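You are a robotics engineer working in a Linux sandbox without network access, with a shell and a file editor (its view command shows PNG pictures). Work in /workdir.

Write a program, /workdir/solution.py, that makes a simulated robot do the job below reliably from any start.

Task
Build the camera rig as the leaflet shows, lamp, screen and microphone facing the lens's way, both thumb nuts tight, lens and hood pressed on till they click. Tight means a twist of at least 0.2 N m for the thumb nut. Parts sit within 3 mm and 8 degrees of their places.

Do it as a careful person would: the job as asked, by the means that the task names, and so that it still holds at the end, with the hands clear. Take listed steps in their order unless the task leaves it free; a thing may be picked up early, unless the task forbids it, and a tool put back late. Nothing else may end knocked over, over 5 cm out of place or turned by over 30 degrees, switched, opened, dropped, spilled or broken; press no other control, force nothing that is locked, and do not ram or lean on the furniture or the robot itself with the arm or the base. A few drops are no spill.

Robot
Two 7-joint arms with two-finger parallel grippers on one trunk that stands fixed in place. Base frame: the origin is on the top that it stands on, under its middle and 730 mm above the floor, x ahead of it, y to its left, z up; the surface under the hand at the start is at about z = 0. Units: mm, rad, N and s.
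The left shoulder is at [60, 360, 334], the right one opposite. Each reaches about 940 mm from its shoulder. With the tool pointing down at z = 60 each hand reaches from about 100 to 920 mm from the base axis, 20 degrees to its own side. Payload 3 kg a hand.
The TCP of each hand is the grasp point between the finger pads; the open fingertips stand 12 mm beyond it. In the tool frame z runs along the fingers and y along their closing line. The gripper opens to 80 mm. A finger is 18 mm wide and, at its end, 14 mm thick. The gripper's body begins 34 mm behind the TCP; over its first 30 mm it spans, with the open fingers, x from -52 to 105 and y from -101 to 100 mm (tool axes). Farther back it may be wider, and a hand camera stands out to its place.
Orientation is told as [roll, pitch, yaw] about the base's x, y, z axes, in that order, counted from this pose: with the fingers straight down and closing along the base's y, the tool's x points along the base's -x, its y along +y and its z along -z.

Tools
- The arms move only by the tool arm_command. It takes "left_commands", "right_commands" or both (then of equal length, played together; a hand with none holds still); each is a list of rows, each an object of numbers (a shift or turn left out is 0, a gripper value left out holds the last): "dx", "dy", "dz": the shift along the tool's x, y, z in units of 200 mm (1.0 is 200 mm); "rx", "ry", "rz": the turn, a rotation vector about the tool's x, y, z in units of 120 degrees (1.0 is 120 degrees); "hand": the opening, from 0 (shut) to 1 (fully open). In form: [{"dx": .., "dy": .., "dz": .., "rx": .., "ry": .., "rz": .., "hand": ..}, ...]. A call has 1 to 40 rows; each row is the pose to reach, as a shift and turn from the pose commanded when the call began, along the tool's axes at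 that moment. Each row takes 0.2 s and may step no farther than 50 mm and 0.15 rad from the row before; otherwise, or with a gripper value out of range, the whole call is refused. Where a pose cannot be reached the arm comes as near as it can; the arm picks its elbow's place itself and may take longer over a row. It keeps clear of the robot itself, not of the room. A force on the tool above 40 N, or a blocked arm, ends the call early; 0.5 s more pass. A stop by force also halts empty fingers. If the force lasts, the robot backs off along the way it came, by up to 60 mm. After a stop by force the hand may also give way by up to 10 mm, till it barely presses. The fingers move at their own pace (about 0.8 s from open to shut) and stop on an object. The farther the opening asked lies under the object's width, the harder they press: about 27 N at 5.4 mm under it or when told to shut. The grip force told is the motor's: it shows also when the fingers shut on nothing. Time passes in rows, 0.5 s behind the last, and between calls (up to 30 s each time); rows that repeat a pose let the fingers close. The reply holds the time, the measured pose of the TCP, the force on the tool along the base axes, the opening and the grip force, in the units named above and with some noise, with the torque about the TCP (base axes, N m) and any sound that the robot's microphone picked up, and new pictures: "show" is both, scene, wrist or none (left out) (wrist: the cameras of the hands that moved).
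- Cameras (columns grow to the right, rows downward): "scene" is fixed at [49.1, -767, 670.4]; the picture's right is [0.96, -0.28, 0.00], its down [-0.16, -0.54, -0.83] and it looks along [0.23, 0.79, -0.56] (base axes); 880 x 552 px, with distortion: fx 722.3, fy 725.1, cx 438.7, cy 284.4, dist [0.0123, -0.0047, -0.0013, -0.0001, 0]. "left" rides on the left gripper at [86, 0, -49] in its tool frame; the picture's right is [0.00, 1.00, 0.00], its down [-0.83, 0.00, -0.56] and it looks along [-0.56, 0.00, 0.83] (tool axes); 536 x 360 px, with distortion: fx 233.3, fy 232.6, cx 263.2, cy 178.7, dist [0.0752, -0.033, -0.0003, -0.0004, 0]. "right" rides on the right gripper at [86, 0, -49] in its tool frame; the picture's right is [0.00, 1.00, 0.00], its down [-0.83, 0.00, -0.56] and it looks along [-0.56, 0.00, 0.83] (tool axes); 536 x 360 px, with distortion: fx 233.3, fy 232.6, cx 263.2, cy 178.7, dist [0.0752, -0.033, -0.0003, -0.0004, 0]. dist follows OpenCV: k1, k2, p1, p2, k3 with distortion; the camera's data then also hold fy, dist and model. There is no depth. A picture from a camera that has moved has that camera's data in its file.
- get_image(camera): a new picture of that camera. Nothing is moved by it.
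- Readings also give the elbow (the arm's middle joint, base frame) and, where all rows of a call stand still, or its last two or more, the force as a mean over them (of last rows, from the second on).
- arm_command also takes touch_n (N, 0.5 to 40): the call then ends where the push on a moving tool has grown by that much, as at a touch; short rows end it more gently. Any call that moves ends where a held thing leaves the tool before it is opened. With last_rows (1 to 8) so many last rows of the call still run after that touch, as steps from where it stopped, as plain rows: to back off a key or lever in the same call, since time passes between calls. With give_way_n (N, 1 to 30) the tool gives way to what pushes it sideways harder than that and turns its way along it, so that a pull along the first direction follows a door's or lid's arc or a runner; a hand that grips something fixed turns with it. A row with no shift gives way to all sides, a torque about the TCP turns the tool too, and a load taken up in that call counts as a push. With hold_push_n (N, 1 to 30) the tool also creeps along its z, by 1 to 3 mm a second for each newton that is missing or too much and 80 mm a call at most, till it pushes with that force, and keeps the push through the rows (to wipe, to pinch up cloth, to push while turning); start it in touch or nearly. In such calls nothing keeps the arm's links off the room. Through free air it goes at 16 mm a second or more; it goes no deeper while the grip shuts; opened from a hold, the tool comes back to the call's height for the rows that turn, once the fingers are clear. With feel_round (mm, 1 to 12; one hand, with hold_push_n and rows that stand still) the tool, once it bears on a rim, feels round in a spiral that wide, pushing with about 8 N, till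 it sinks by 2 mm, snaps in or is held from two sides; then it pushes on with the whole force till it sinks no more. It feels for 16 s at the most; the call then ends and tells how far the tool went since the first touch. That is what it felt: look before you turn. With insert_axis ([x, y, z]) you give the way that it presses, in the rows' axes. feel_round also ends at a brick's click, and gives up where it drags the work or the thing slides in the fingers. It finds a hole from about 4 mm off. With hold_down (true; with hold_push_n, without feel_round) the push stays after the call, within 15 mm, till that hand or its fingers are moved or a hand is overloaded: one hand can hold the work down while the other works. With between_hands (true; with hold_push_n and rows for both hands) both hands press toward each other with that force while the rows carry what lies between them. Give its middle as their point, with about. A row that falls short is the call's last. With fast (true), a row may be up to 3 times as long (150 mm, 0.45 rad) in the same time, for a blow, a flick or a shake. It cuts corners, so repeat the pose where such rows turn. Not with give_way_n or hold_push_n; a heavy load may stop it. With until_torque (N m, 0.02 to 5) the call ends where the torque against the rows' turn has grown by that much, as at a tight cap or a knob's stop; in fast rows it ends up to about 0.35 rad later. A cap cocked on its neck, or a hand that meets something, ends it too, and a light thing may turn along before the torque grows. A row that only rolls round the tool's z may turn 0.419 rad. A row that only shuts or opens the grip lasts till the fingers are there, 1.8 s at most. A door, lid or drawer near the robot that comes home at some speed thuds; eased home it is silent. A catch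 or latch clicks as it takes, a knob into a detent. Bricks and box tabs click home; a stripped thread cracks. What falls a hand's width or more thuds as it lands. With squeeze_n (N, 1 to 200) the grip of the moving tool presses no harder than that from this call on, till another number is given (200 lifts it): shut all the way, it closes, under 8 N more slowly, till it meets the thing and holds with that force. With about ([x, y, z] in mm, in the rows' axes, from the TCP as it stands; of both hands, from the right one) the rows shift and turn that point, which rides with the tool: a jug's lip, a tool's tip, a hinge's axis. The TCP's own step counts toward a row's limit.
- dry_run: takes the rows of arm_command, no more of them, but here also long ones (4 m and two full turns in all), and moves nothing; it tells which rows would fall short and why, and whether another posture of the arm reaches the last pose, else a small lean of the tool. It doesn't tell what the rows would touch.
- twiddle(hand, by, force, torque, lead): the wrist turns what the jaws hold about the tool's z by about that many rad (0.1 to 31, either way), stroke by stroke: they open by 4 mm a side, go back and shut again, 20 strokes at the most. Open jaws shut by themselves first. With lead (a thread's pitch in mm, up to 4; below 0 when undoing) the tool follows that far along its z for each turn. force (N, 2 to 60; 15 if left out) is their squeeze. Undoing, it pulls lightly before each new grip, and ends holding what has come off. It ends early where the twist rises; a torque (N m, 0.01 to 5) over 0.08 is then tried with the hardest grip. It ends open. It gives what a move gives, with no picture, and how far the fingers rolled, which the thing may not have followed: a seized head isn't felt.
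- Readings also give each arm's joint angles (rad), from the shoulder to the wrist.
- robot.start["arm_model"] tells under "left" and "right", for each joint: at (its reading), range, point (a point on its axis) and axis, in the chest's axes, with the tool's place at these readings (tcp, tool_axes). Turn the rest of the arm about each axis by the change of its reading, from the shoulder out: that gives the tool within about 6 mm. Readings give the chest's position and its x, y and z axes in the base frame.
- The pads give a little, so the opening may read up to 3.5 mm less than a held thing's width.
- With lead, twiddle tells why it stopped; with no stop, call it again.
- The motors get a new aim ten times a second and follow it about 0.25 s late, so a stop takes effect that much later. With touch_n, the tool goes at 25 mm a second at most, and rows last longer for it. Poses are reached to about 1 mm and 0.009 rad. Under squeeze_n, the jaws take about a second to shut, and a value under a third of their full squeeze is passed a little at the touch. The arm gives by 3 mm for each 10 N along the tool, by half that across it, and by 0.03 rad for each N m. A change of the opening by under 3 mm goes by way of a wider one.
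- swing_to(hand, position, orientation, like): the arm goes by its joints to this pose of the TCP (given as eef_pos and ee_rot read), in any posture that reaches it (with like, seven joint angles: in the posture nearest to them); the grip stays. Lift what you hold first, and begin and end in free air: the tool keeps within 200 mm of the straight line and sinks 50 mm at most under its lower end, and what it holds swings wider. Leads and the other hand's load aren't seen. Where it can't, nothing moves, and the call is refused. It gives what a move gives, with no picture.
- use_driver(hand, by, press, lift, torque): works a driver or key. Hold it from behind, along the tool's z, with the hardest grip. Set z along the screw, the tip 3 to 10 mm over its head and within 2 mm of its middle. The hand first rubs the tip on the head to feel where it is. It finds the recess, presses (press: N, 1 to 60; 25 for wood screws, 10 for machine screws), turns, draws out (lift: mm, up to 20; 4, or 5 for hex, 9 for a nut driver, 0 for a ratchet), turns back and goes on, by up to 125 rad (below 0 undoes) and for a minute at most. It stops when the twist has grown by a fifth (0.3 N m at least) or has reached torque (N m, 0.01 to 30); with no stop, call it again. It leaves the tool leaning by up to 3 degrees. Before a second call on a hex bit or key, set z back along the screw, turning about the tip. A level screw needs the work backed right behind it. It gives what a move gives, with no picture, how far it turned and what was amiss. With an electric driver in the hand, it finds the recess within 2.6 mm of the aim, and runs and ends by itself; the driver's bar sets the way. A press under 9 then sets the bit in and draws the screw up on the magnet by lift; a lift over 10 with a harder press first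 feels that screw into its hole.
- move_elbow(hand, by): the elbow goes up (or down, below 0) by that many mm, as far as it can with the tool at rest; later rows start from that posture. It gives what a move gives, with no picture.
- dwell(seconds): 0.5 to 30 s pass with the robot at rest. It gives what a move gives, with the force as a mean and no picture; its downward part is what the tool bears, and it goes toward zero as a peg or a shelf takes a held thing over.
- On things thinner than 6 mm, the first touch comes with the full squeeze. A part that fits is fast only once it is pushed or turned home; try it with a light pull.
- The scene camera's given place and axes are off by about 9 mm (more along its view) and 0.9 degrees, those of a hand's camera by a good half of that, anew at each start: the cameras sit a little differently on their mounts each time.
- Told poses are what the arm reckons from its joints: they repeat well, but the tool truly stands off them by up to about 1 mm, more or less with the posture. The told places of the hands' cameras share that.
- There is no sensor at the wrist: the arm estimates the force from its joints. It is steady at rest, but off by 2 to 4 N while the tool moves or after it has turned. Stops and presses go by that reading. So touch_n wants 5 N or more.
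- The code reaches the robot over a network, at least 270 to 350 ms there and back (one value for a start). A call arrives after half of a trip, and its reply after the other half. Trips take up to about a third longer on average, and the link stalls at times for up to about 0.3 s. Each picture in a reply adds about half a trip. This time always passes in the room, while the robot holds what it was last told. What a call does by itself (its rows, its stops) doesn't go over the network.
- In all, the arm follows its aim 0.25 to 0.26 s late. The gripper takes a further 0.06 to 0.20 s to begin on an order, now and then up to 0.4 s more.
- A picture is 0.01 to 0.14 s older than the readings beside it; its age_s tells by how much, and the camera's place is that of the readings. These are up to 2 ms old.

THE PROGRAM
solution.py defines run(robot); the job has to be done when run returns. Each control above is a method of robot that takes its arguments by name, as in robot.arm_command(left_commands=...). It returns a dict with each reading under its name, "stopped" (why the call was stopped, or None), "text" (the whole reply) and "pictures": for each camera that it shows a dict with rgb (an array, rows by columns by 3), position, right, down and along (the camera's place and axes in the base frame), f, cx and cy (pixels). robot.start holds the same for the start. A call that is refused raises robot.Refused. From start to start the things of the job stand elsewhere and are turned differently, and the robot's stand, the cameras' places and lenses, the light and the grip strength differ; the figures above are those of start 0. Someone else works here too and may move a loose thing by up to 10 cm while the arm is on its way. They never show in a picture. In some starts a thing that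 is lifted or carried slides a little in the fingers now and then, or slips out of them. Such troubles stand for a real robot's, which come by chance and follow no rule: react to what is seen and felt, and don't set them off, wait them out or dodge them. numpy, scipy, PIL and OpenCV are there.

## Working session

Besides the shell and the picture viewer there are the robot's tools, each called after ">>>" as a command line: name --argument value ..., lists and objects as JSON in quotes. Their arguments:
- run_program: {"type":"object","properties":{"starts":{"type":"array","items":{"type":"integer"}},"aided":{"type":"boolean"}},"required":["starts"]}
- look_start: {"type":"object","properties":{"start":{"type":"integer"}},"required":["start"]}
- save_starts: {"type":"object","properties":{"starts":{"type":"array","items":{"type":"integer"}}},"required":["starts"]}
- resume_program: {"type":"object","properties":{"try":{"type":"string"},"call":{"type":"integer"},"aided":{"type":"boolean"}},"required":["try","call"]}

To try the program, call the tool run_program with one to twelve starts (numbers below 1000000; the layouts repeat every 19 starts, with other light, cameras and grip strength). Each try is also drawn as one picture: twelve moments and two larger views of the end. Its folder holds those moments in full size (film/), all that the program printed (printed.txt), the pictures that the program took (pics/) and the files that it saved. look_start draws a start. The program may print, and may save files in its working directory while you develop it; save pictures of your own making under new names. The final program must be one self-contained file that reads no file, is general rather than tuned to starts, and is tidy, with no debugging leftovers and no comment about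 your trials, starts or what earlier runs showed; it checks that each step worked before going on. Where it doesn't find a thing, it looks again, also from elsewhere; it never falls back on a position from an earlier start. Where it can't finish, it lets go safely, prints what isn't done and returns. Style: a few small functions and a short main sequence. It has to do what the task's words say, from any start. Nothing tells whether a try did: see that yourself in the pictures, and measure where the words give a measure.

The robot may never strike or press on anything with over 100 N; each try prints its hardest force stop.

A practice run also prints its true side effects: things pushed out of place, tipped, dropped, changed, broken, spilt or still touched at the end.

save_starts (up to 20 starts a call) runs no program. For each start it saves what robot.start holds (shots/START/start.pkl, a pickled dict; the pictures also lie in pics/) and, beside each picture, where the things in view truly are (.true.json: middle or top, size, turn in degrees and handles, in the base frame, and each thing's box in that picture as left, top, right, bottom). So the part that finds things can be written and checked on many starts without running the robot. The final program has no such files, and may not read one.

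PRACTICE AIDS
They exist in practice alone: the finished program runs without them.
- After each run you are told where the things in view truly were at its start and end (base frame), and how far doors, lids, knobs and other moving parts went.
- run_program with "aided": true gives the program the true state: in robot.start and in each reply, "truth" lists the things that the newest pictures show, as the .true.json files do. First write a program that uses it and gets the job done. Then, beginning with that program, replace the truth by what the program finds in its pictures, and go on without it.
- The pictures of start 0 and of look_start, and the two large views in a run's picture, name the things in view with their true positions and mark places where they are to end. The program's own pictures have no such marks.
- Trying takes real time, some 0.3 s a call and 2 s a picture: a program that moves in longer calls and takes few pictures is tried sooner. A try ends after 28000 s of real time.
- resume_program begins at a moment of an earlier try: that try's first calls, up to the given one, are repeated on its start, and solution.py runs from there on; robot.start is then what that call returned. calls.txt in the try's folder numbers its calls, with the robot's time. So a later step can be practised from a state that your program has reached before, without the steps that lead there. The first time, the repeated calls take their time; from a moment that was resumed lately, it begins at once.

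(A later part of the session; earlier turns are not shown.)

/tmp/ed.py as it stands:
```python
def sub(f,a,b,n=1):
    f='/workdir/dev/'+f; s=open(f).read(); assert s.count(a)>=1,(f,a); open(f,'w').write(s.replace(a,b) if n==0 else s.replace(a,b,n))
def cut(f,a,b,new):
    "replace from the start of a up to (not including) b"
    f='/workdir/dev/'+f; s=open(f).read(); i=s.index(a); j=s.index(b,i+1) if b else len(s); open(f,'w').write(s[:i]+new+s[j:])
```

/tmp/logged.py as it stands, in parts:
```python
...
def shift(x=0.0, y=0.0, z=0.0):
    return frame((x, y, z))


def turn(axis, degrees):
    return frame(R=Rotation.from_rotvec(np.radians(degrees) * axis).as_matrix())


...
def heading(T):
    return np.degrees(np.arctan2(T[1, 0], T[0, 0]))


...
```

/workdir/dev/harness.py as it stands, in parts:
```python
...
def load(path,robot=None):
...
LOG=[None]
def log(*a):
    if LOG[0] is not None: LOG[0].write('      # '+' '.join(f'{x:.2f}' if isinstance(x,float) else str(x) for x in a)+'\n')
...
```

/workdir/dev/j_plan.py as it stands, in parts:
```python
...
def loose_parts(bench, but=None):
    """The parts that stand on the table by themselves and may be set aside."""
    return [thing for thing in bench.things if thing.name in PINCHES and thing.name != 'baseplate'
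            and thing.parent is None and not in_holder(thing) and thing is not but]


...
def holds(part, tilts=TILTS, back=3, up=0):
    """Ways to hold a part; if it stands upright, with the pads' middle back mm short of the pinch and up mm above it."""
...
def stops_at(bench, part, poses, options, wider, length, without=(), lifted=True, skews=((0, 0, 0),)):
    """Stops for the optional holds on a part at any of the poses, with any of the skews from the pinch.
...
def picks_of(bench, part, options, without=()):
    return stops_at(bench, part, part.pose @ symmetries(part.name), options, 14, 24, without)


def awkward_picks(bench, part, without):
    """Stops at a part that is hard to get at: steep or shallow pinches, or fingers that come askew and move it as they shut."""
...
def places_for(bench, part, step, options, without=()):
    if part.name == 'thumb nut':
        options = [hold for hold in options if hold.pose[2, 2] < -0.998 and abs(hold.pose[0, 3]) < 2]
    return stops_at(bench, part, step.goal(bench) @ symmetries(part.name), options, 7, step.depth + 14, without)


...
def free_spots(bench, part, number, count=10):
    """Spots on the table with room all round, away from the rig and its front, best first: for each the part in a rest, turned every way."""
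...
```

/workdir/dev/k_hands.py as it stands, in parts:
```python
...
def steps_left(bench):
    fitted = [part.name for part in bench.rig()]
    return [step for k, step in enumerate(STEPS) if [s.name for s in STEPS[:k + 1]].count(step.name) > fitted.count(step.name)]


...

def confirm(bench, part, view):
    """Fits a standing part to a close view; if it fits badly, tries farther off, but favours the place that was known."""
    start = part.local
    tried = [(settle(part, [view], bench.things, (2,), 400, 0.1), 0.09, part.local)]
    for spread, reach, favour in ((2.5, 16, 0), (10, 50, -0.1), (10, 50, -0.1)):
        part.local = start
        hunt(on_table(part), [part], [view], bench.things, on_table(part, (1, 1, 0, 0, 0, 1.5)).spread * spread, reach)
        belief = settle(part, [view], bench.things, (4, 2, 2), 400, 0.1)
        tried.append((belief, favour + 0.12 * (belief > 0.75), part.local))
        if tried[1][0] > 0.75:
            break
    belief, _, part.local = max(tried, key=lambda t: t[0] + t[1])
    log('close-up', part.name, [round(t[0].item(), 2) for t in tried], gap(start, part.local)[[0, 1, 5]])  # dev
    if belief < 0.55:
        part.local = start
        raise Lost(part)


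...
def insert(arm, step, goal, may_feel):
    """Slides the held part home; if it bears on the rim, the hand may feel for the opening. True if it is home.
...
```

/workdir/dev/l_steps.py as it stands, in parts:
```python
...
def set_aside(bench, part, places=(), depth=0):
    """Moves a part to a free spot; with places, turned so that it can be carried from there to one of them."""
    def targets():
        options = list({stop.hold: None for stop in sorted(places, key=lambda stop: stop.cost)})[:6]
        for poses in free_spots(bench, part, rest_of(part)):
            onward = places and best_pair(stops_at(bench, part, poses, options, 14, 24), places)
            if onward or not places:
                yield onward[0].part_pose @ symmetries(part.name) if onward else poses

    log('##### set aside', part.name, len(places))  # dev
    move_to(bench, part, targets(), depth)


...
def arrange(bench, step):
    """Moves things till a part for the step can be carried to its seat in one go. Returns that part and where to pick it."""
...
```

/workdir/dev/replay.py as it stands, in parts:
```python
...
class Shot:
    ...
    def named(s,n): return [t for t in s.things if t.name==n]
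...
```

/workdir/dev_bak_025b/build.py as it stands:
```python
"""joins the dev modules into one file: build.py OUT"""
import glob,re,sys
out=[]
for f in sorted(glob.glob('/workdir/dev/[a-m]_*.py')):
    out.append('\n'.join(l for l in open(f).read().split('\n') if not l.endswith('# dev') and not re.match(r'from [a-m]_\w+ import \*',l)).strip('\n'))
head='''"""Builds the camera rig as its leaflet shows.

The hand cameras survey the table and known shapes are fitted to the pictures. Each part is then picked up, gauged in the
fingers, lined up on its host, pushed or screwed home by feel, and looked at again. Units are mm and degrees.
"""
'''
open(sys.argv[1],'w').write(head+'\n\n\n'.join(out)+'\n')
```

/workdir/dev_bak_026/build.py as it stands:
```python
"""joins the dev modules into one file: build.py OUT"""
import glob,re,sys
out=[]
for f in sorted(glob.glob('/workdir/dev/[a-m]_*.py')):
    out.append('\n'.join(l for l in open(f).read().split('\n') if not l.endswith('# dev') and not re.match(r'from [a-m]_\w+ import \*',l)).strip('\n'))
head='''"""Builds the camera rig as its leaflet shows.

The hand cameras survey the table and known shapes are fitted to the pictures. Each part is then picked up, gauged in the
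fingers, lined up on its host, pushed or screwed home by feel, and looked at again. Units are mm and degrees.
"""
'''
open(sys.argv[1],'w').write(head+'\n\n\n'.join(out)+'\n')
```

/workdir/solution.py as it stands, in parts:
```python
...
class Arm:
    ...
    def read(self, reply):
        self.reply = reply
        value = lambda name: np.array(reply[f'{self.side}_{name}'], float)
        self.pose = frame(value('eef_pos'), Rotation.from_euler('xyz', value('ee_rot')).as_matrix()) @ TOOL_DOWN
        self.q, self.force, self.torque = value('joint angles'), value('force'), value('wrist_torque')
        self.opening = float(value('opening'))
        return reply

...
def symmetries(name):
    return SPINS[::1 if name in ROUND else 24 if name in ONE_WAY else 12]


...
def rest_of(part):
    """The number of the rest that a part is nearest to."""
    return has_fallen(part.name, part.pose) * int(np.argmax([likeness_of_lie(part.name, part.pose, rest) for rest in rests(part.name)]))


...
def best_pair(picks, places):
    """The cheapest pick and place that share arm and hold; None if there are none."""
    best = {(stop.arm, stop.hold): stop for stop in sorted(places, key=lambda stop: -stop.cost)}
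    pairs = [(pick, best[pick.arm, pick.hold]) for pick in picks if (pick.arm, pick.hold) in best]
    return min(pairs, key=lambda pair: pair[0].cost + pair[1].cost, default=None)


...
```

```bash
cd /workdir; cat dev/j_plan.py; cat dev/m_main.py
```

```text
from i_bench import *
# ---------------------------------------------------------------- choosing how to hold a part

TILTS = span(-60, 60, 12)
BY_X, BY_Y = turn(Z, 90), np.eye(4)
# Pinches: width, lie of the closing line, the pads' middle, its sideways shifts, the level that the tips stay above, awkwardness.
PINCHES = {
    'baseplate': [(18, BY_X, (55, 38, 112), (0,), 14, 0), (18, BY_Y, (55, 38, 112), (0,), 14, 0.3)],
    'release plate': [(70, BY_X, (0, 0, 0), (0, 11, -11), 0, 0), (40, BY_Y, (0, 0, 0), (0, 20, -20), 0, 0), (32, BY_X, (0, 0, 12), (0,), 11.5, 0.3),
                      (10, BY_Y, (0, 0, 12), (0,), 11.5, 0.5)],
    'power bank': [(32, BY_Y, (0, 0, 30), (0, 16, -16), 13, 0), (60, BY_X, (0, 0, 30), (0,), 13, 0)],
    'camera': [(53, BY_Y, (0, -3.5, 51), (0,), 0, 0), (46, BY_Y, (0, 0, 56), (38, -38), 0, 0.8)],
    'memory card': [(2.2, BY_X, (0, 0, 31), (0,), 20, 0)],
    'battery': [(18, BY_X, (0, 0, 40), (0,), 30, 0), (30, BY_Y, (0, 0, 40), (0,), 30, 0)],
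    'side grip': [(27.8, BY_Y, (0, 0, 79), (0,), 0, 0)],
    'bridge bar': [(36, BY_Y, (0, 0, 0), (0, 20, -20, 45, -45, 70, -70), -0.5, 0), (12, BY_X, (-24, 0, 8), (0,), 7.5, 1)],
    'thumb nut': [(27, BY_Y, (0, 0, 0), (0,), 3, 0)],
    'lens': [(48, BY_Y, (0, 0, 28), (0,), 8, 0)],
    'hood': [(53.6, BY_Y, (0, 0, 15), (0,), 0, 0)],
    'shock mount': [(24, BY_Y, (0, 0, 13), (0,), 0, 0), (20, BY_X, (0, 0, 13), (0,), 0, 0)],
    'lamp': [(56, BY_X, (0, 0, 40), (0,), 0, 0), (22, BY_Y, (0, 0, 42), (0, 12, -12), 0, 0.2)],
    'microphone': [(19, BY_X, (0, 0, 25), (0, 22), 0, 0)] + [(width, BY_X @ turn(X, roll), (0, 0, 25.5), (aside,), 0, 1)
                                                              for width, aside in ((19, 22), (17, -24)) for roll in (0, -24, 24)],
    'filter': [(3, BY_Y, (0, 0, 54), (0, 12, -12), 48, 0)],
    'windscreen': [(29.2, BY_Y, (0, 0, 19), (0,), 0, 0)],
    'monitor': [(20, BY_Y, (0, 0, 48), (0, 25, -25), 0, 0)],
}
# Picks in tight spots: how much wider the fingers open, and how far askew, rolled (both in degrees) and off centre they may come.
AWKWARD = [(10, (0, -5, 5), (0,), (0,)), (16, (0, -5, 5), (-7, 7, -12, 12), (0,)), (22, (-18, 18, -26, 26, -34, 34), (0,), (0,)),
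           (30, (0, -5, 5), (0,), (-10, 10)), (55, (-25, 25, -45, 45), (0,), (0,))]
STRETCH = span(0, 240, 8)
ROOMY = 18.0
THIN = 6.0


class Hold:
    """The tool's pose in a part's frame, the width between the pads and how awkward it is."""

    def __init__(self, pose, width, cost=0.0):
        self.pose, self.width, self.cost = pose, width, cost


def loose_parts(bench, but=None):
    """The parts that stand on the table by themselves and may be set aside."""
    return [thing for thing in bench.things if thing.name in PINCHES and thing.name != 'baseplate'
            and thing.parent is None and not in_holder(thing) and thing is not but]


def pad_contact(points, facing, rim):
    """For a part's surface in the tool frame: where the pads, less a rim, would bear, how far apart, and on how many points; None if they get no hold."""
    x, y, z = points.T
    beyond = np.maximum(np.abs(x) - 9, z - 12)
    pad = (beyond < 1.5) & (z > -8)
    sides = [points[pad & (beyond < -rim) & (side * facing > 0.97) & (side * y > np.max(side * y, where=pad, initial=-1e3) - 0.5)] for side in (1, -1)]
    if min(map(len, sides)):
        a, b = (side.mean(0) for side in sides)
        if a[1] - b[1] < 72 and np.linalg.norm((a - b)[::2]) < 3 and np.abs(y[beyond < 2] - (a[1] + b[1]) / 2).max() < (a[1] - b[1]) / 2 + 5:
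            return (a + b) / 2, a[1] - b[1], min(map(len, sides))


def palm_is_clear(shape, pose):
    body = carried(HAND_BALLS, pose)
    return (shape.depth(body[:, :3]) - body[:, 3]).min() > 1


@functools.lru_cache
def fallen_holds(name, now, then):
    """Ways to hold a part in one rest with which it can be set down in another (both by number): the firmest for each slant.

    If it stays in its rest, it may also be held towards its ends.
    """
    shape, rest, goal, found = SHAPES[name], rests(name)[now], rests(name)[then], {}
    middle, height = shape.points.mean(0), apply(rest, shape.points)[:, 2].max()
    along, up = grid(span(-42, 42, 3), np.arange(0.4, height, 3)).T
    hand = np.vstack([HAND_BALLS + [0, 0, 0, 2.5], hand_balls(50)])
    lowest = lambda pose: (carried(hand, frame(R=pose[:3, :3])) @ [0, 0, 1, -1]).min()
    for yaw, tilt, aside in grid((0, 90, 180, 270), span(-72, 72, 12 if now == then else 6 if height > 30 else 3), (0, -0.5, 0.5) if now == then else (0,)):
        slant, way = turn(Z, yaw) @ turn(Y, tilt) @ TOOL_DOWN, turn(Z, yaw)[:3, 0]
        poses = inv(rest) @ moved(np.tile(slant, (len(up), 1, 1)), np.outer(along, way) + np.outer(up - lowest(slant), Z))
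        poses, offers = poses[((goal @ poses)[:, 2, 3] + lowest(goal @ poses[0]) > 0.3) & (shape.depth(poses[:, :3] @ [0, 0, -42, 1]) > 10)], []
        aim = middle + aside * (apply(rest, shape.points) @ way).max() * way @ rest[:3, :3]
        for pose in sorted(poses, key=lambda pose: np.linalg.norm(pose[:3, 3] - aim))[:20 if aside else 60]:
            contact = pad_contact(apply(inv(pose), shape.points), shape.skin[:, 3:6] @ pose[:3, 1], 1.5 * (height > THIN))
            if contact and len(offers) < (4 if aside else 20):
                spot, width, count = contact
                lever = np.linalg.norm((spot - apply(inv(pose), middle))[::2])
                offers.append(Hold(pose @ shift(y=spot[1]), width, lever / 30 + 2 / count ** 0.5 + (tilt / 80) ** 2 + (goal @ pose)[2, 2] + 1))
        for hold in [hold for hold in sorted(offers, key=lambda hold: hold.cost) if palm_is_clear(shape, hold.pose)][:1]:
            found[hold.pose.tobytes()] = hold
    return list(found.values())


def next_rest(part):
    """The rest that a fallen part is best turned to on its way to standing upright."""
    count = len(rests(part.name))
    effort = [[min((1 + hold.cost ** 2 for hold in fallen_holds(part.name, now, then)), default=0) if now not in (0, then) else 0
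               for now in range(count)] for then in range(count)]
    following = shortest_path(np.array(effort, float), indices=0, return_predecessors=True)[1][rest_of(part)]
    if following < 0 < rest_of(part):
        raise Stuck(f'the {part.name} lies so that it cannot be stood up')
    return max(following, 0)


def holds(part, tilts=TILTS, back=3, up=0):
    """Ways to hold a part; if it stands upright, with the pads' middle back mm short of the pinch and up mm above it."""
    if has_fallen(part.name, part.pose):
        return fallen_holds(part.name, rest_of(part), rest_of(part))
    found = []
    for width, lie, middle, shifts, level, cost in PINCHES[part.name]:
        for aside, flip, tilt in itertools.product(shifts, (0, 180)[:1 + (part.name in ONE_WAY)], tilts):
            lift = max(up, level + 1.5 + 9 * np.abs(turn(Y, tilt)[0, :3]).sum() - middle[2])
            pose = shift(*middle) @ lie @ shift(aside, 0, lift) @ turn(Z, flip) @ turn(Y, tilt) @ TOOL_DOWN @ shift(z=-back)
            if palm_is_clear(part.shape, pose) and (carried(HAND_BALLS, pose) @ [0, 0, 1, -1]).min() > 2.7:
                found.append(Hold(pose, width, cost + abs(tilt) / 100 + 0.1 * (tilt < 0) + abs(aside) / 50))
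    return found


def cover(shape):
    """Small spheres all over a shape."""
    points = shape.points[np.unique(np.rint(shape.points / 7), axis=0, return_index=True)[1]]
    return np.c_[points, np.full(len(points), 1.0)]


def clearance(obstacles, poses, opening):
    """Room round the hand at each pose; the fingers may come 2.5 mm closer to things than the body."""
    shape = hand_balls(opening)
    return np.minimum(obstacles.hand_room(poses, shape[:len(HAND_BALLS)]) - 2.5, obstacles.hand_room(poses, shape[len(HAND_BALLS):]))


def way_out(obstacles, pose, way, length, opening, load=np.zeros((0, 4)), onward=Z):
    """Shifts that lead length mm along way and then onward to where hand and load have most room, the least room on them and the last; None if blocked."""
    offsets = np.outer(np.minimum(STRETCH, length), way) + np.outer(np.maximum(STRETCH - length, 0), onward)
    poses, rooms, best = moved(np.tile(pose, (len(offsets), 1, 1)), offsets), [], (2.0, None)
    for i, out in enumerate(STRETCH >= length):
        if i % 5 == 0:
            rooms.extend(clearance(obstacles, poses[i:i + 5], opening))
        room = min(rooms[i], obstacles.hand_room(poses[i:i + 1], load)[0]) if out and len(load) else rooms[i]
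        if out and room > best[0] + 1:
            best = room, (np.array([length * way, offsets[i]]), min(rooms[:i + 1]), min(room, ROOMY))
        if room < 0.2 or best[0] > ROOMY:
            break
    return best[1]


def roomier(way, other):
    return other if not way or other and other[2] > way[2] + 3 else way


class Stop:
    """Where a hand picks up or sets down: the hold, the part's pose, the opening, and the ways out when empty and when laden."""

    def __init__(self, hold, part_pose, opening, load, empty, laden):
        self.hold, self.part_pose, self.pose, self.opening, self.load = hold, part_pose, part_pose @ hold.pose, opening, load
        self.empty, self.laden, self.cost = empty[0], laden[0], hold.cost / 2 + 1.5 / (1 + min(empty[1], laden[1])) + max(0, 10 - min(empty[2], laden[2])) / 10
        self.arm, self.postures, self.askew = None, None, False

    def along(self, way):
        """Tool poses from the stop to the end of one of its ways."""
        offsets = np.vstack([np.linspace(0 * Z, way[0], 5), np.linspace(*way, 4)[1:]])
        return moved(np.tile(self.pose, (len(offsets), 1, 1)), offsets)

    def sweep(self):
        """Spheres that cover what the arm and its load pass through."""
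        hand, spheres = hand_balls(self.opening), [self.arm.chain.link_balls(self.postures[:1])[1][0] + [0, 0, 0, 4]]
        for way, shape in ((self.empty, hand), (self.laden, np.vstack([hand, self.load]))):
            spheres += [carried(shape, pose) for pose in self.along(way)]
        return np.vstack(spheres)


def reachable(arm, obstacles, stops):
    """Copies of those stops whose ways the arm can follow, with its postures at the stop and at the ends of both ways."""
    shape, poses = HAND_BALLS[::6], np.array([stop.pose for stop in stops])
    q, cost = arm.postures(poses, obstacles, shape, -8)
    postures = [q]
    for ways in np.array([(stop.empty, stop.laden) for stop in stops]).transpose(1, 2, 0, 3):
        end = q
        for offsets in ways:
            end, ok = arm.chain.solve(moved(poses, offsets), end, 7)
            cost[~ok | (arm.chain.slack(end) < 0.05) | (obstacles.arm_room(arm.chain, end, shape) < -8)] = np.inf
        postures.append(end)
    failures = sum((np.abs(poses - shunned).max(1) < [0.3, 0.3, 0.3, 25]).all(1) for shunned in arm.shunned)
    cost += np.where(failures < 2, 2 * failures, np.inf)
    for k in np.flatnonzero(np.isfinite(cost)):
        stop = copy.copy(stops[k])
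        stop.arm, stop.postures, stop.cost = arm, np.array(postures)[:, k], stop.cost + cost[k]
        yield stop


def skewed(poses, hold, yaw, roll, aside):
    """Poses of a part, turned about the vertical, tipped across the pinch and shifted along it."""
    pinch, closing = (poses @ hold.pose)[:, :3, 3], (poses @ hold.pose)[:, :3, 1]
    tipped = moved(poses, -pinch)
    tipped[:, :3] = Rotation.from_rotvec(np.radians(roll) * np.cross(Z, closing)).as_matrix() @ tipped[:, :3]
    return moved(turn(Z, yaw) @ moved(tipped, aside * closing), pinch)


def stops_at(bench, part, poses, options, wider, length, without=(), lifted=True, skews=((0, 0, 0),)):
    """Stops for the optional holds on a part at any of the poses, with any of the skews from the pinch.

    The fingers open by wider mm, the part leaves by length mm along its own z (upwards if it has fallen), and the things without are ignored.
    """
    if time.process_time() > bench.deadline:
        raise Stuck(f'no way to move the {part.name} is found')
    arms = [part.parent] if part.parent in bench.arms else bench.arms
    obstacles, spheres, stops = bench.obstacles(arms[0], [part, *without], parked=True), cover(SHAPES[part.name]), []
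    fallen = has_fallen(part.name, poses[0])
    for hold in options:
        opening, load = min(80, hold.width + wider), carried(spheres, inv(hold.pose))
        turned = np.vstack([skewed(poses, hold, *skew) for skew in skews])
        for part_pose in turned[clearance(obstacles, turned @ hold.pose, opening) > 0.2]:
            pose, up = part_pose @ hold.pose, Z if fallen else part_pose[:3, 2]
            empty = way_out(obstacles, pose, -pose[:3, 2], 56, opening) or way_out(obstacles, pose, Z, 56, opening)
            laden = way_out(obstacles, pose, up, length, opening, load) if empty and lifted else empty
            for aslant in unit(2 * Z + np.vstack([pose[:3, :2].T, -pose[:3, :2].T])) if fallen and empty and not laden else ():
                laden = roomier(laden, way_out(obstacles, pose, aslant, 16, hold.width, load))
            for onward in unit(0.3 * Z + np.array([pose[:3, 1], -pose[:3, 1], -pose[:3, 2]])) if len(skews) > 1 else ():
                empty = roomier(empty, way_out(obstacles, pose, -pose[:3, 2], 24, opening, onward=onward))
                laden = empty and roomier(laden, way_out(obstacles, pose, up, 16, hold.width, load, onward))
            if laden:
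                stops.append(Stop(hold, part_pose, opening, load, empty, laden))
    return [stop for arm in arms if stops for stop in reachable(arm, bench.obstacles(arm, [part, *without], parked=True), stops)]


def picks_of(bench, part, options, without=()):
    return stops_at(bench, part, part.pose @ symmetries(part.name), options, 14, 24, without)


def awkward_picks(bench, part, without):
    """Stops at a part that is hard to get at: steep or shallow pinches, or fingers that come askew and move it as they shut."""
    options = [hold for back, up in ((3, 0), (8, 0), (8, 6)) for hold in holds(part, span(-72, 72, 12), back, up)
               if part.shape.depth(apply(hold.pose, 7 * Z)) < 0]
    itself, others = Obstacles(part.points(), bench.bounds, None), bench.obstacles(bench.arms[0], [part, *without])
    bench = copy.copy(bench)
    bench.parked = {arm: spheres - [0, 0, 0, 20] for arm, spheres in bench.parked.items()}
    for wider, *skews in AWKWARD:
        stops = [stop for stop in stops_at(bench, part, part.pose @ symmetries(part.name), options, wider, 24, without, skews=grid(*skews))
                 if others.hand_room(moved(stop.pose, 6 * Z)[None], stop.load)[0] > 2
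                 and apply(stop.pose, grid((0,), (-stop.opening / 2, stop.opening / 2), (8,)))[:, 2].max() < part.points()[:, 2].max()
                 and clearance(itself, stop.along(stop.empty), stop.opening).min() > 1]
        for stop in stops:
            stop.askew = True
        if stops:
            return stops
    return []


def places_for(bench, part, step, options, without=()):
    if part.name == 'thumb nut':
        options = [hold for hold in options if hold.pose[2, 2] < -0.998 and abs(hold.pose[0, 3]) < 2]
    return stops_at(bench, part, step.goal(bench) @ symmetries(part.name), options, 7, step.depth + 14, without)


def cheapest(stops):
    return min(stops, key=lambda stop: stop.cost, default=None)


def best_pair(picks, places):
    """The cheapest pick and place that share arm and hold; None if there are none."""
    best = {(stop.arm, stop.hold): stop for stop in sorted(places, key=lambda stop: -stop.cost)}
    pairs = [(pick, best[pick.arm, pick.hold]) for pick in picks if (pick.arm, pick.hold) in best]
    return min(pairs, key=lambda pair: pair[0].cost + pair[1].cost, default=None)


def note_blockers(stops, things):
    """Notes for each stop which of the things are in its way, and adds their number to its cost."""
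    for stop in stops:
        spheres = stop.sweep()
        stop.blockers = []
        for thing in things:
            near = spheres[np.linalg.norm(spheres[:, :3] - thing.centre, axis=1) < spheres[:, 3] + thing.shape.radius + 5]
            if len(near) and (thing.shape.depth(apply(inv(thing.pose), near[:, :3])) - near[:, 3]).min() < 4:
                stop.blockers.append(thing)
        stop.cost += len(stop.blockers)
    return stops


def free_spots(bench, part, number, count=10):
    """Spots on the table with room all round, away from the rig and its front, best first: for each the part in a rest, turned every way."""
    rest = rests(part.name)[number]
    leaflet, bases = bench.named('leaflet')[0].pose, np.vstack([bench.named('baseplate')[0].pose[None], bench.kept_free])
    spots = grid(span(180, leaflet[0, 3] + 80, 20), leaflet[1, 3] + span(-330, 370, 20))
    trunks = [apply(shift(*arm.chain.points[0]), 90 * cylinder(90, (0, 1), 'white').ring(90, 10)) for arm in bench.arms]
    points = np.vstack([bench.obstacles(bench.arms[0], [part]).tree.data, *trunks, *apply(bases, SHAPES['baseplate'].points[::9])])
    room = cKDTree(points[:, :2]).query(spots)[0] - np.hypot(*apply(rest, SHAPES[part.name].points)[:, :2].T).max()
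    x, y, _ = apply(inv(bases[-1]), np.c_[spots, 0 * room]).T
    from_rig = np.hypot(np.maximum(np.abs(x) - 100, 0), np.maximum(np.abs(y + 90) - 150, 0))
    from_trunk = np.min([np.linalg.norm(spots - arm.chain.points[0][:2], axis=1) for arm in bench.arms], 0)
    score = np.where(room > 12, np.minimum(room, 90) + 0.4 * np.minimum(from_rig, 110) + 0.3 * np.minimum(from_trunk, 300), -np.inf)
    for _ in range(count):
        best = spots[score.argmax()]
        if np.isfinite(score.max()):
            yield shift(*best) @ SPINS[::2] @ rest
        score[np.linalg.norm(spots - best, axis=1) < 45] = -np.inf
from l_steps import *
import traceback  # dev
# ---------------------------------------------------------------- the job

PATIENCE = 900  # seconds of computing that one task may take
SPARE_STEPS = 6  # steps that may be done again after parts have come off
LEVELS = (5, 14, 26, 54, 90, 113)  # heights at which a part may come to lie on the rig


def square(centre, half):
    return centre[:2] - half, centre[:2] + half


def find_lost(bench, thing, views, area):
    """The likeliest place in an area of a thing with all that rides on it: how well it is borne out, and a stand-in there.

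    A bare part may lie any way up, also on the rig.
    """
    group = [other for other in bench.things if thing in other.lineage()]
    shape = Shape(*[solid.placed(inv(thing.pose) @ other.pose) for other in group for solid in other.shape.solids])
    others, is_bare = [other for other in bench.standing() if other not in group], thing in loose_parts(bench)
    votes = Votes(views, others, *area)
    finds = [find(thing.name, shape, rest, votes, views, others) for rest in (rests(thing.name) if is_bare else [shift(z=-shape.points[:, 2].min())])]
    for holder in bench.named('holder') * (is_bare and thing.name in HOLDERS):
        slotted = Thing(thing.name, shape, holder.pose)
        finds.append((settle(slotted, views, others), slotted))
    finds = [(belief - 0.04 * (found.pose[2, 2] < 0.98), found) for belief, found in finds if found and len(showing(views, found)) > 1]
    if is_bare and all(belief < 0.95 for belief, _ in finds):
        base, *fitted = bench.rig()
        levels = [level for level in LEVELS if level <= max([26] + [part.points()[:, 2].max() for part in fitted])]
        masking = [other for other in others if other is not base and (other not in fitted or other.shape.colours[0] == shape.colours[0])]
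        belief, found = find_aslant(thing.name, levels, square(base.centre, 170) if np.ptp(area, axis=0).max() > 600 else area, views, others, masking)
        finds.append((belief - 0.12, found))
    log('finds', *[f'{b:.2f}@{t.centre.round()}' for b, t in finds])  # dev
    return max(finds, key=lambda find: find[0], default=(0, None))


def look_again(bench, thing):
    """Finds a thing that is no longer where it was: first round that place, then all over the table. A doubtful find is looked at closely."""
    place, radius = thing.centre * [1, 1, 0], thing.shape.radius
    for stray in (None, 0, 70):
        views = look_round(bench, place, 240 + radius) if stray is None else take_survey(bench, stray)
        belief, found = find_lost(bench, thing, views, square(place, 170 + radius) if stray is None else table_area(bench))
        if 0.5 < belief < 0.95:
            belief, found = find_lost(bench, thing, showing(views, found, 3) + look_round(bench, found.centre, 180 + radius), square(found.centre, 30 + radius))
        log('look again', thing.name, belief, found and found.pose[:3, 3], found and found.pose[2, :3])  # dev
        if belief > 0.68:
            thing.local = found.pose
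            return
    raise Stuck(f'the {thing.name} is nowhere to be seen')


def recover(bench, trouble):
    """Gets the hands out of where they are, and finds what was lost."""
    if isinstance(trouble, Lost) and trouble.thing not in bench.lost:
        bench.lost.append(trouble.thing)
    for arm in bench.arms:
        if arm.held and arm.is_empty():
            bench.lost += [arm.held] * (arm.held not in bench.lost)
            arm.held.parent, arm.held.local = None, shift(*arm.held.centre[:2])
            arm.held, arm.load = None, arm.load[:0]
        arm.back_out()
    while bench.lost:
        look_again(bench, bench.lost[0])
        bench.lost.pop(0)


def persist(bench, task, *arguments):
    """Does a task, starting it afresh after any trouble."""
    trouble, bench.deadline = None, time.process_time() + PATIENCE
    for _ in range(10):
        try:
            if trouble:
                recover(bench, trouble)
            return task(bench, *arguments)
        except Stuck:
            raise
        except (Trouble, bench.robot.Refused, ArithmeticError, LookupError, ValueError) as new:
            trouble = new
            log(traceback.format_exc()) if not isinstance(new, Trouble) else None  # dev
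            print(f'{trouble}; trying again')
            log('!!!!!', trouble)  # dev
    raise Stuck(str(trouble))


def do_next_step(bench):
    step = steps_left(bench)[0]
    for arm in bench.arms:
        if arm.held and arm.held.name == step.name and places_for(bench, arm.held, step, [arm.hold]):
            return put_on(bench, arm, step)
        if arm.held:
            put_away(bench, arm)
    stand_up(bench)
    part, stop = arrange(bench, step)
    pick(bench, part, stop)
    put_on(bench, stop.arm, step)


def withdraw(bench, arm):
    """Stands down what the hand holds and takes the arm to its side."""
    arm.back_out()
    if arm.held:
        put_away(bench, arm)
    bench.park(arm)


def run(robot):
    bench = Bench(robot)
    bench = begin(bench, [], globals())[0]  # dev
    try:
        persist(bench, explore)
        persist(bench, rescue_parts)
        for _ in range(len(STEPS) + SPARE_STEPS):
            bench.done = len(STEPS) - len(steps_left(bench)); save(bench, f'_{bench.done}')  # dev
            if steps_left(bench):
                persist(bench, do_next_step)
    except Stuck as trouble:
        print(f'Stopped, because {trouble}.')
    if steps_left(bench):
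        print(f'Not fitted: {", ".join(step.name for step in steps_left(bench))}.')
    for arm in sorted(bench.arms, key=lambda arm: not arm.held):
        try:
            persist(bench, withdraw, arm)
        except Stuck as trouble:
            print(f'The {arm.side} arm stays where it is, because {trouble}.')
    save(bench, '_end')  # dev
```

```bash
cd /workdir; cat > /tmp/c85.py <<'EOF'
import sys; sys.path.insert(0,'/workdir/dev')
from replay import *
import harness, time; harness.LOG[0]=sys.stdout
for ck in ('ck_0177_4','ck_0184_end'):
    b=load(f'/workdir/runs/030_start85/{ck}.pkl'); p=b.named('battery')[0]; print(p.pose[:3,3].round(1),heading(p.pose), b.named('leaflet')[0].pose[:3,3].round(1), heading(b.named('leaflet')[0].pose))
s=Shot('030_start85',182); cv2.imwrite('/workdir/v/a.png',cv2.resize(cv2.imread(sorted(glob.glob('/workdir/runs/030_start85/pics/*left.png'))[-1]),None,fx=2,fy=2))
b.deadline=1e9
others=loose_parts(b,p)
for name,pose in (('after',p.local),('truth',shift(673,190)@turn(Z,-89))):
    p.local=pose; t=time.time(); st=awkward_picks(b,p,others); print(name,len(st),time.time()-t,[(s.hold.width,s.opening,round(float(s.cost),1)) for s in st[:5]])
EOF
cat > /tmp/c72.py <<'EOF'
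import sys; sys.path.insert(0,'/workdir/dev')
from replay import *
import harness, time; harness.LOG[0]=sys.stdout
b=load('/workdir/runs/030_start72/ck_0725_17.pkl'); b.deadline=1e9
p=b.named('monitor')[0]; step=steps_left(b)[0]; op=holds(p); t=time.time()
pk=picks_of(b,p,op); pl=places_for(b,p,step,op)
d=lambda S:sorted({(s.arm.side[0],int(round(np.degrees(np.arcsin(s.hold.pose[2,0])))),int(s.hold.pose[0,3]),int(round(s.hold.pose[1,1]))) for s in S})
print(d(pk)); print(d(pl)); print(time.time()-t)
options = list({stop.hold: None for stop in sorted(pk, key=lambda stop: stop.cost)})[:12]
o2 = list({stop.hold: None for stop in sorted(pl, key=lambda stop: stop.cost)})[:6]
for poses in list(free_spots(b,p,0))[:6]:
    A=[s for s in stops_at(b,p,poses,options,14,24) if any(s.arm is k.arm and s.hold is k.hold for k in pk)]
    B=[s for s in stops_at(b,p,poses,o2,14,24) if any(s.arm is k.arm and s.hold is k.hold for k in pl)]
    print(poses[0,:2,3],sorted({int(heading(s.part_pose)) for s in A}),sorted({int(heading(s.part_pose)) for s in B}),time.time()-t)
EOF
(timeout 100 python3 /tmp/c85.py > /tmp/c85.txt 2>&1 &) ; timeout 100 python3 /tmp/c72.py; sleep 2; cat /tmp/c85.txt
```

```text
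[('l', 60, 27, 1)]
[('l', -36, -1, 1), ('l', -36, 23, 1), ('l', -24, -1, 1), ('l', -24, 23, 1), ('l', -12, 0, 1), ('l', 12, 0, -1), ('l', 24, -1, -1), ('l', 24, 23, -1), ('l', 36, -1, -1), ('l', 36, 1, 1), ('r', -36, -1, 1), ('r', -36, 23, 1), ('r', -24, -1, 1), ('r', -24, 23, 1), ('r', -12, 0, -1), ('r', -12, 0, 1), ('r', -12, 24, 1), ('r', 0, 0, -1), ('r', 0, 0, 1), ('r', 0, 25, -1), ('r', 0, 25, 1), ('r', 12, 0, -1), ('r', 12, 0, 1), ('r', 12, 24, -1), ('r', 24, -1, -1), ('r', 24, 23, -1), ('r', 36, -1, -1)]
1.374502420425415
[180.   640.99] [-59, -30, 0, 29, 150, 180] [-149, -120, -90, -59, -30, 0, 89, 119, 150, 180] 2.2255442142486572
[239.88 600.99] [-59, -30, 0, 29, 150, 180] [-149, -120, -90, -59, -30, 29, 89, 119, 150, 180] 3.667221784591675
[279.8  640.99] [-90, -59, -30, 0, 29, 150, 180] [-149, -120, -90, -59, -30, 0, 29, 59, 89, 119, 150, 180] 4.308182954788208
[299.76 540.99] [-59, -30, 0, 29, 59, 89, 119, 150] [-149, -120, -90, -59, 59, 89, 119, 150, 180] 5.64437198638916
[319.71 600.99] [-90, -59, -30, 0, 29, 150, 180] [-149, -120, -90, -59, -30, 0, 29, 59, 89, 119, 150, 180] 6.522297382354736
[339.67 500.99] [-59, 29, 59, 89, 119, 150] [-149, -120, -90, -59, -30, 0, 59, 89, 119, 150, 180] 7.7175211906433105
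[673.6 190.6   0. ] -88.81069205818511 [534.4 -49.7  -0. ] 0.021030686402106553
[672.2 192.1  -0. ] -95.14390895140937 [534.4 -49.7  -0. ] 0.021030686402106553
after 0 0.5321934223175049 []
truth 2 0.3333101272583008 [(18, 34, 2.0), (18, 34, 1.3)]
```

View /workdir/v/a.png

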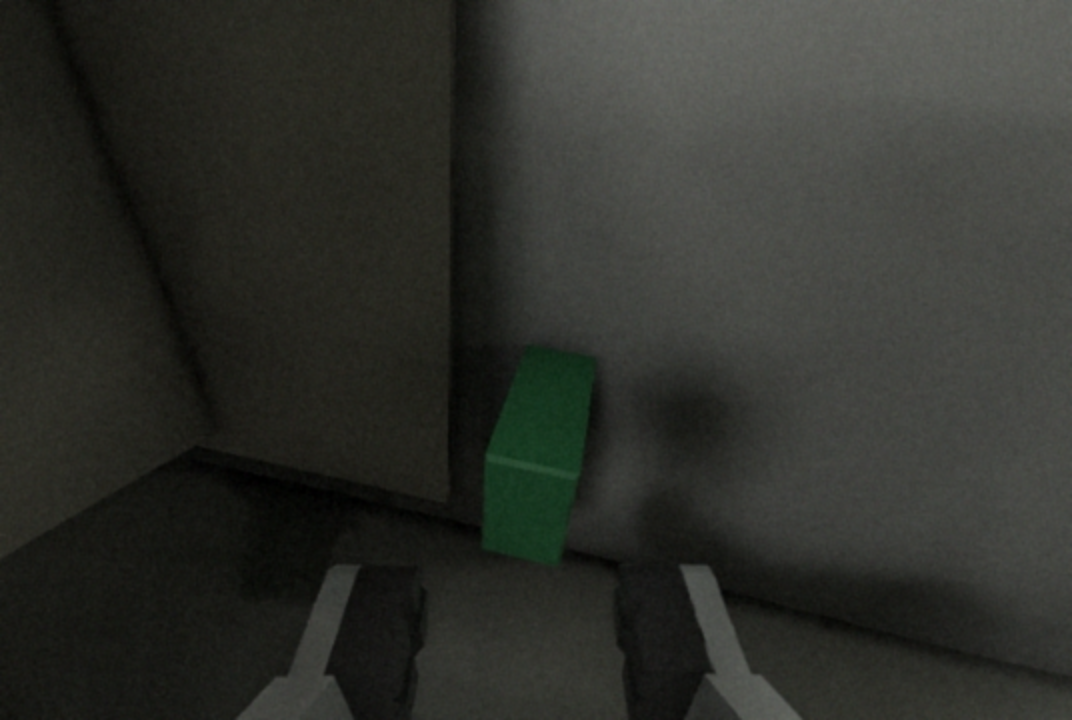

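```bash
cd /workdir; cat > /tmp/e2.py <<'EOF'
import sys; sys.path.insert(0,'/tmp')
from ed import *
sub('k_hands.py','def confirm(bench, part, view):','def confirm(bench, part, view, trust=0.09):')
sub('k_hands.py','but favours the place that was known.','but puts some trust in the place that was known.')
sub('k_hands.py','400, 0.1), 0.09, part.local)]','400, 0.1), trust, part.local)]')
sub('k_hands.py','    if belief < 0.55:\n        part.local = start','    if belief < 0.5:\n        part.local = start')
sub('k_hands.py','    confirm(bench, part, view)\n    check_neighbours','    confirm(bench, part, view, 0.35 if stop.askew else 0.09)\n    check_neighbours')
cut('l_steps.py','    def targets():',"    log('##### set aside'",'''    def targets():
        options = list({stop.hold: None for stop in sorted(places, key=lambda stop: stop.cost)})[:6]
        for poses in free_spots(bench, part, rest_of(part)) if places else ():
            onward = [stop for stop in stops_at(bench, part, poses, options, 14, 24) if best_pair([stop], places)]
            if onward:
                yield best_pair(onward, places)[0].part_pose @ symmetries(part.name)
                yield np.unique([stop.part_pose for stop in onward], axis=0)
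        yield from free_spots(bench, part, rest_of(part))

''')
sub('l_steps.py','with places, turned so that it can be carried from there to one of them.','with places, if possible turned so that it can be carried from there to one of them.')
EOF
python3 /tmp/e2.py; grep -n "confirm(" dev/*.py; cat > /tmp/c72.py <<'EOF'
import sys; sys.path.insert(0,'/workdir/dev')
from replay import *
import harness, time, l_steps; harness.LOG[0]=sys.stdout
b=load('/workdir/runs/030_start72/ck_0725_17.pkl'); b.deadline=1e9
def fpick(bench,part,stop): print('pick',part.name,stop.arm.side); bench.tmp=part
def fput(bench,arm,poses): bench.tmp.local=poses[0][0]; print('put',poses[0][0][:2,3],heading(poses[0][0]))
l_steps.pick=fpick; l_steps.put_down=fput
t=time.time(); part,stop=l_steps.arrange(b,steps_left(b)[0]); print(part.name,stop.arm.side,stop.cost,time.time()-t)
class B: pass
for run,n in (('029_start66',213),('026_start28',201),('030_start85',182)):
    s=Shot(run,n); b=B(); b.things=s.things; confirm(b,s.named('battery')[0],s.view,0.35)
EOF
timeout 100 python3 /tmp/c72.py; for d in runs/029_* runs/030_*; do echo $d $(stat -c %y $d/solution.py | cut -c12-19) $(ls -tr --time-style=full-iso -l $d/pics | sed -n '2p;$p' | awk '{print substr($7,1,8)}') $(stat -c %y $d/film.png | cut -c12-19); done
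```

```text
dev/k_hands.py:80:def confirm(bench, part, view, trust=0.09):
dev/k_hands.py:116:    confirm(bench, part, view, 0.35 if stop.askew else 0.09)
dev/k_hands.py:367:    confirm(bench, part, bench.look(arm))
      # ##### set aside monitor 27
pick monitor left
put [180.   640.99] 150.0
monitor left 1.6289429152517774 2.7425994873046875
      # close-up battery [0.68, 0.64, 0.68, 0.69] [-0.4   0.57  0.45]
      # close-up battery [0.63, 0.62, 0.67, 0.68] [ 0.07 -0.01 -0.31]
      # close-up battery [0.59, 0.74, 0.74, 0.74] [-0.36 -0.85  1.58]
runs/029_start39 01:17:03 00:00:00 00:00:00 00:00:00
runs/029_start41 01:17:21 00:00:00 00:00:00 00:00:00
runs/029_start42 01:17:24 00:00:00 00:00:00 00:00:00
runs/029_start45 01:17:23 00:00:00 00:00:00 00:00:00
runs/029_start50 01:17:02 00:00:00 00:00:00 00:00:00
runs/029_start53 01:17:02 00:00:00 00:00:00 00:00:00
runs/029_start57 01:17:24 00:00:00 00:00:00 00:00:00
runs/029_start66 01:17:00 00:00:00 00:00:00 00:00:00
runs/030_start46 02:35:26 00:00:00 00:00:00 00:00:00
runs/030_start64 02:35:26 00:00:00 00:00:00 00:00:00
runs/030_start72 02:35:26 00:00:00 00:00:00 00:00:00
runs/030_start85 02:35:26 00:00:00 00:00:00 00:00:00
```

```bash
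cd /workdir; python3 dev/build.py /workdir/solution.py && python3 -c "import solution; print('ok')"; wc solution.py; head -24 solution.py; grep -nE "\blog\(|save\(|begin\(|pickle|open\(|traceback|truth|# dev|harness|imwrite|start [0-9]" solution.py; python3 -m pyflakes solution.py 2>&1 | head; python3 - <<'EOF'
import ast,builtins,symtable
src=open('/workdir/solution.py').read(); t=ast.parse(src)
import sys; sys.path.insert(0,'/workdir'); import solution
def walk(tab):
    for s in tab.get_symbols():
        if s.is_global() and s.is_referenced() and not hasattr(solution,s.get_name()) and not hasattr(builtins,s.get_name()): print('undefined',tab.get_name(),s.get_name())
    for c in tab.get_children(): walk(c)
walk(symtable.symtable(src,'s','exec'))
names=[n.id for n in ast.walk(t) if isinstance(n,ast.Name) and isinstance(n.ctx,ast.Load)]+[n.attr for n in ast.walk(t) if isinstance(n,ast.Attribute) and isinstance(n.ctx,ast.Load)]
print('unused',[n.name for n in ast.walk(t) if isinstance(n,(ast.FunctionDef,ast.ClassDef)) and n.name not in names and not n.name.startswith('__')])
print('unused consts',[g.id for n in t.body if isinstance(n,ast.Assign) for x in n.targets for g in ast.walk(x) if isinstance(g,ast.Name) and g.id not in names])
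print('unused attrs',{n.attr for n in ast.walk(t) if isinstance(n,ast.Attribute) and isinstance(n.ctx,ast.Store) and n.attr not in names})
print('unused imports',[a.asname or a.name for n in t.body if isinstance(n,(ast.Import,ast.ImportFrom)) for a in n.names if (a.asname or a.name) not in names])
EOF
grep -n "# dev" dev/[a-m]_*.py | grep -vE "^\S+\s+(log|if .*log)\(" | cut -c1-170; grep -n "#" solution.py | cut -c1-160
```

```text
ok
  2413  15943 125432 solution.py
"""Builds the camera rig as its leaflet shows.

The hand cameras survey the table and known shapes are fitted to the pictures. Each part is then picked up, gauged in the
fingers, lined up on its host, pushed or screwed home by feel, and looked at again. Units are mm and degrees.
"""
import contextlib
import copy
import functools
import itertools
import time

import cv2
import numpy as np
from scipy import ndimage
from scipy.optimize import least_squares
from scipy.sparse.csgraph import shortest_path
from scipy.spatial import cKDTree
from scipy.spatial.transform import Rotation

# ---------------------------------------------------------------- poses (4 x 4, mm)

X, Y, Z = np.eye(3)
RNG = np.random.default_rng(0)

675:    return np.log(np.maximum(rgb, 0) + 0.05) @ np.array([[1 / 3, 1, 0], [1 / 3, -1, -1], [1 / 3, 0, 1]], np.float32)
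python3.13: No module named pyflakes
undefined top name
undefined top x
undefined top y
undefined top yaw
undefined top back
undefined top side
undefined top up
undefined top holder
undefined top width
undefined top aside
undefined top roll
unused []
unused consts []
unused attrs set()
unused imports []
dev/a_geometry.py:7:from harness import log, snapshot, save, begin  # dev
dev/i_bench.py:61:        snapshot(self, arm, picture, hidden)  # dev
dev/i_bench.py:182:            save(bench, '_explored')  # dev
dev/k_hands.py:307:        save(bench, '_hover')  # dev
dev/m_main.py:2:import traceback  # dev
dev/m_main.py:109:    bench = begin(bench, [], globals())[0]  # dev
dev/m_main.py:114:            bench.done = len(STEPS) - len(steps_left(bench)); save(bench, f'_{bench.done}')  # dev
dev/m_main.py:126:    save(bench, '_end')  # dev
20:# ---------------------------------------------------------------- poses (4 x 4, mm)
97:# ---------------------------------------------------------------- shapes made of blocks and cylinders
99:# Colours as seen beside the grey table, which counts as (1, 1, 1).
231:# ---------------------------------------------------------------- the arm's shape and kinematics
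249:# A rough cover with the berth that the robot keeps between its hand and itself.
337:# ---------------------------------------------------------------- obstacles and moving
562:# ---------------------------------------------------------------- fitting shapes to pictures
865:# ---------------------------------------------------------------- the parts: origin under the middle, front towards -y
960:# ---------------------------------------------------------------- calibrating the hand cameras
1005:# Its stand: two fins on a flat sheet.
1036:# ---------------------------------------------------------------- finding the parts
1234:# ---------------------------------------------------------------- the robot and what it knows of its table
1237:# Camera places for the left arm (the right one mirrors them), each with the bearing and dip of the view.
1241:# Parts that are easily told apart come first, so that they hide their pixels from the search for the others.
1415:# ---------------------------------------------------------------- choosing how to hold a part
1419:# Pinches: width, lie of the closing line, the pads' middle, its sideways shifts, the level that the tips stay above, awkwardness.
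1441:# Picks in tight spots: how much wider the fingers open, and how far askew, rolled (both in degrees) and off centre they may come.
1709:# ---------------------------------------------------------------- the leaflet's steps
1747:FREE_RUN = 30  # rad that a nut turns freely, well short of its seat
1755:# ---------------------------------------------------------------- picking up and putting on
2067:# ---------------------------------------------------------------- making room for a step
2216:# ---------------------------------------------------------------- towing the rig, which is too heavy to carry
2297:# ---------------------------------------------------------------- the job
2299:PATIENCE = 900  # seconds of computing that one task may take
2300:SPARE_STEPS = 6  # steps that may be done again after parts have come off
2301:LEVELS = (5, 14, 26, 54, 90, 113)  # heights at which a part may come to lie on the rig
```

```bash
cd /workdir; rm -rf dev_bak_031; mkdir dev_bak_031; cp dev/[a-m]_*.py dev_bak_031/; cp solution.py dev_bak_031/solution_tidy.py
```

```text
(no output)
```

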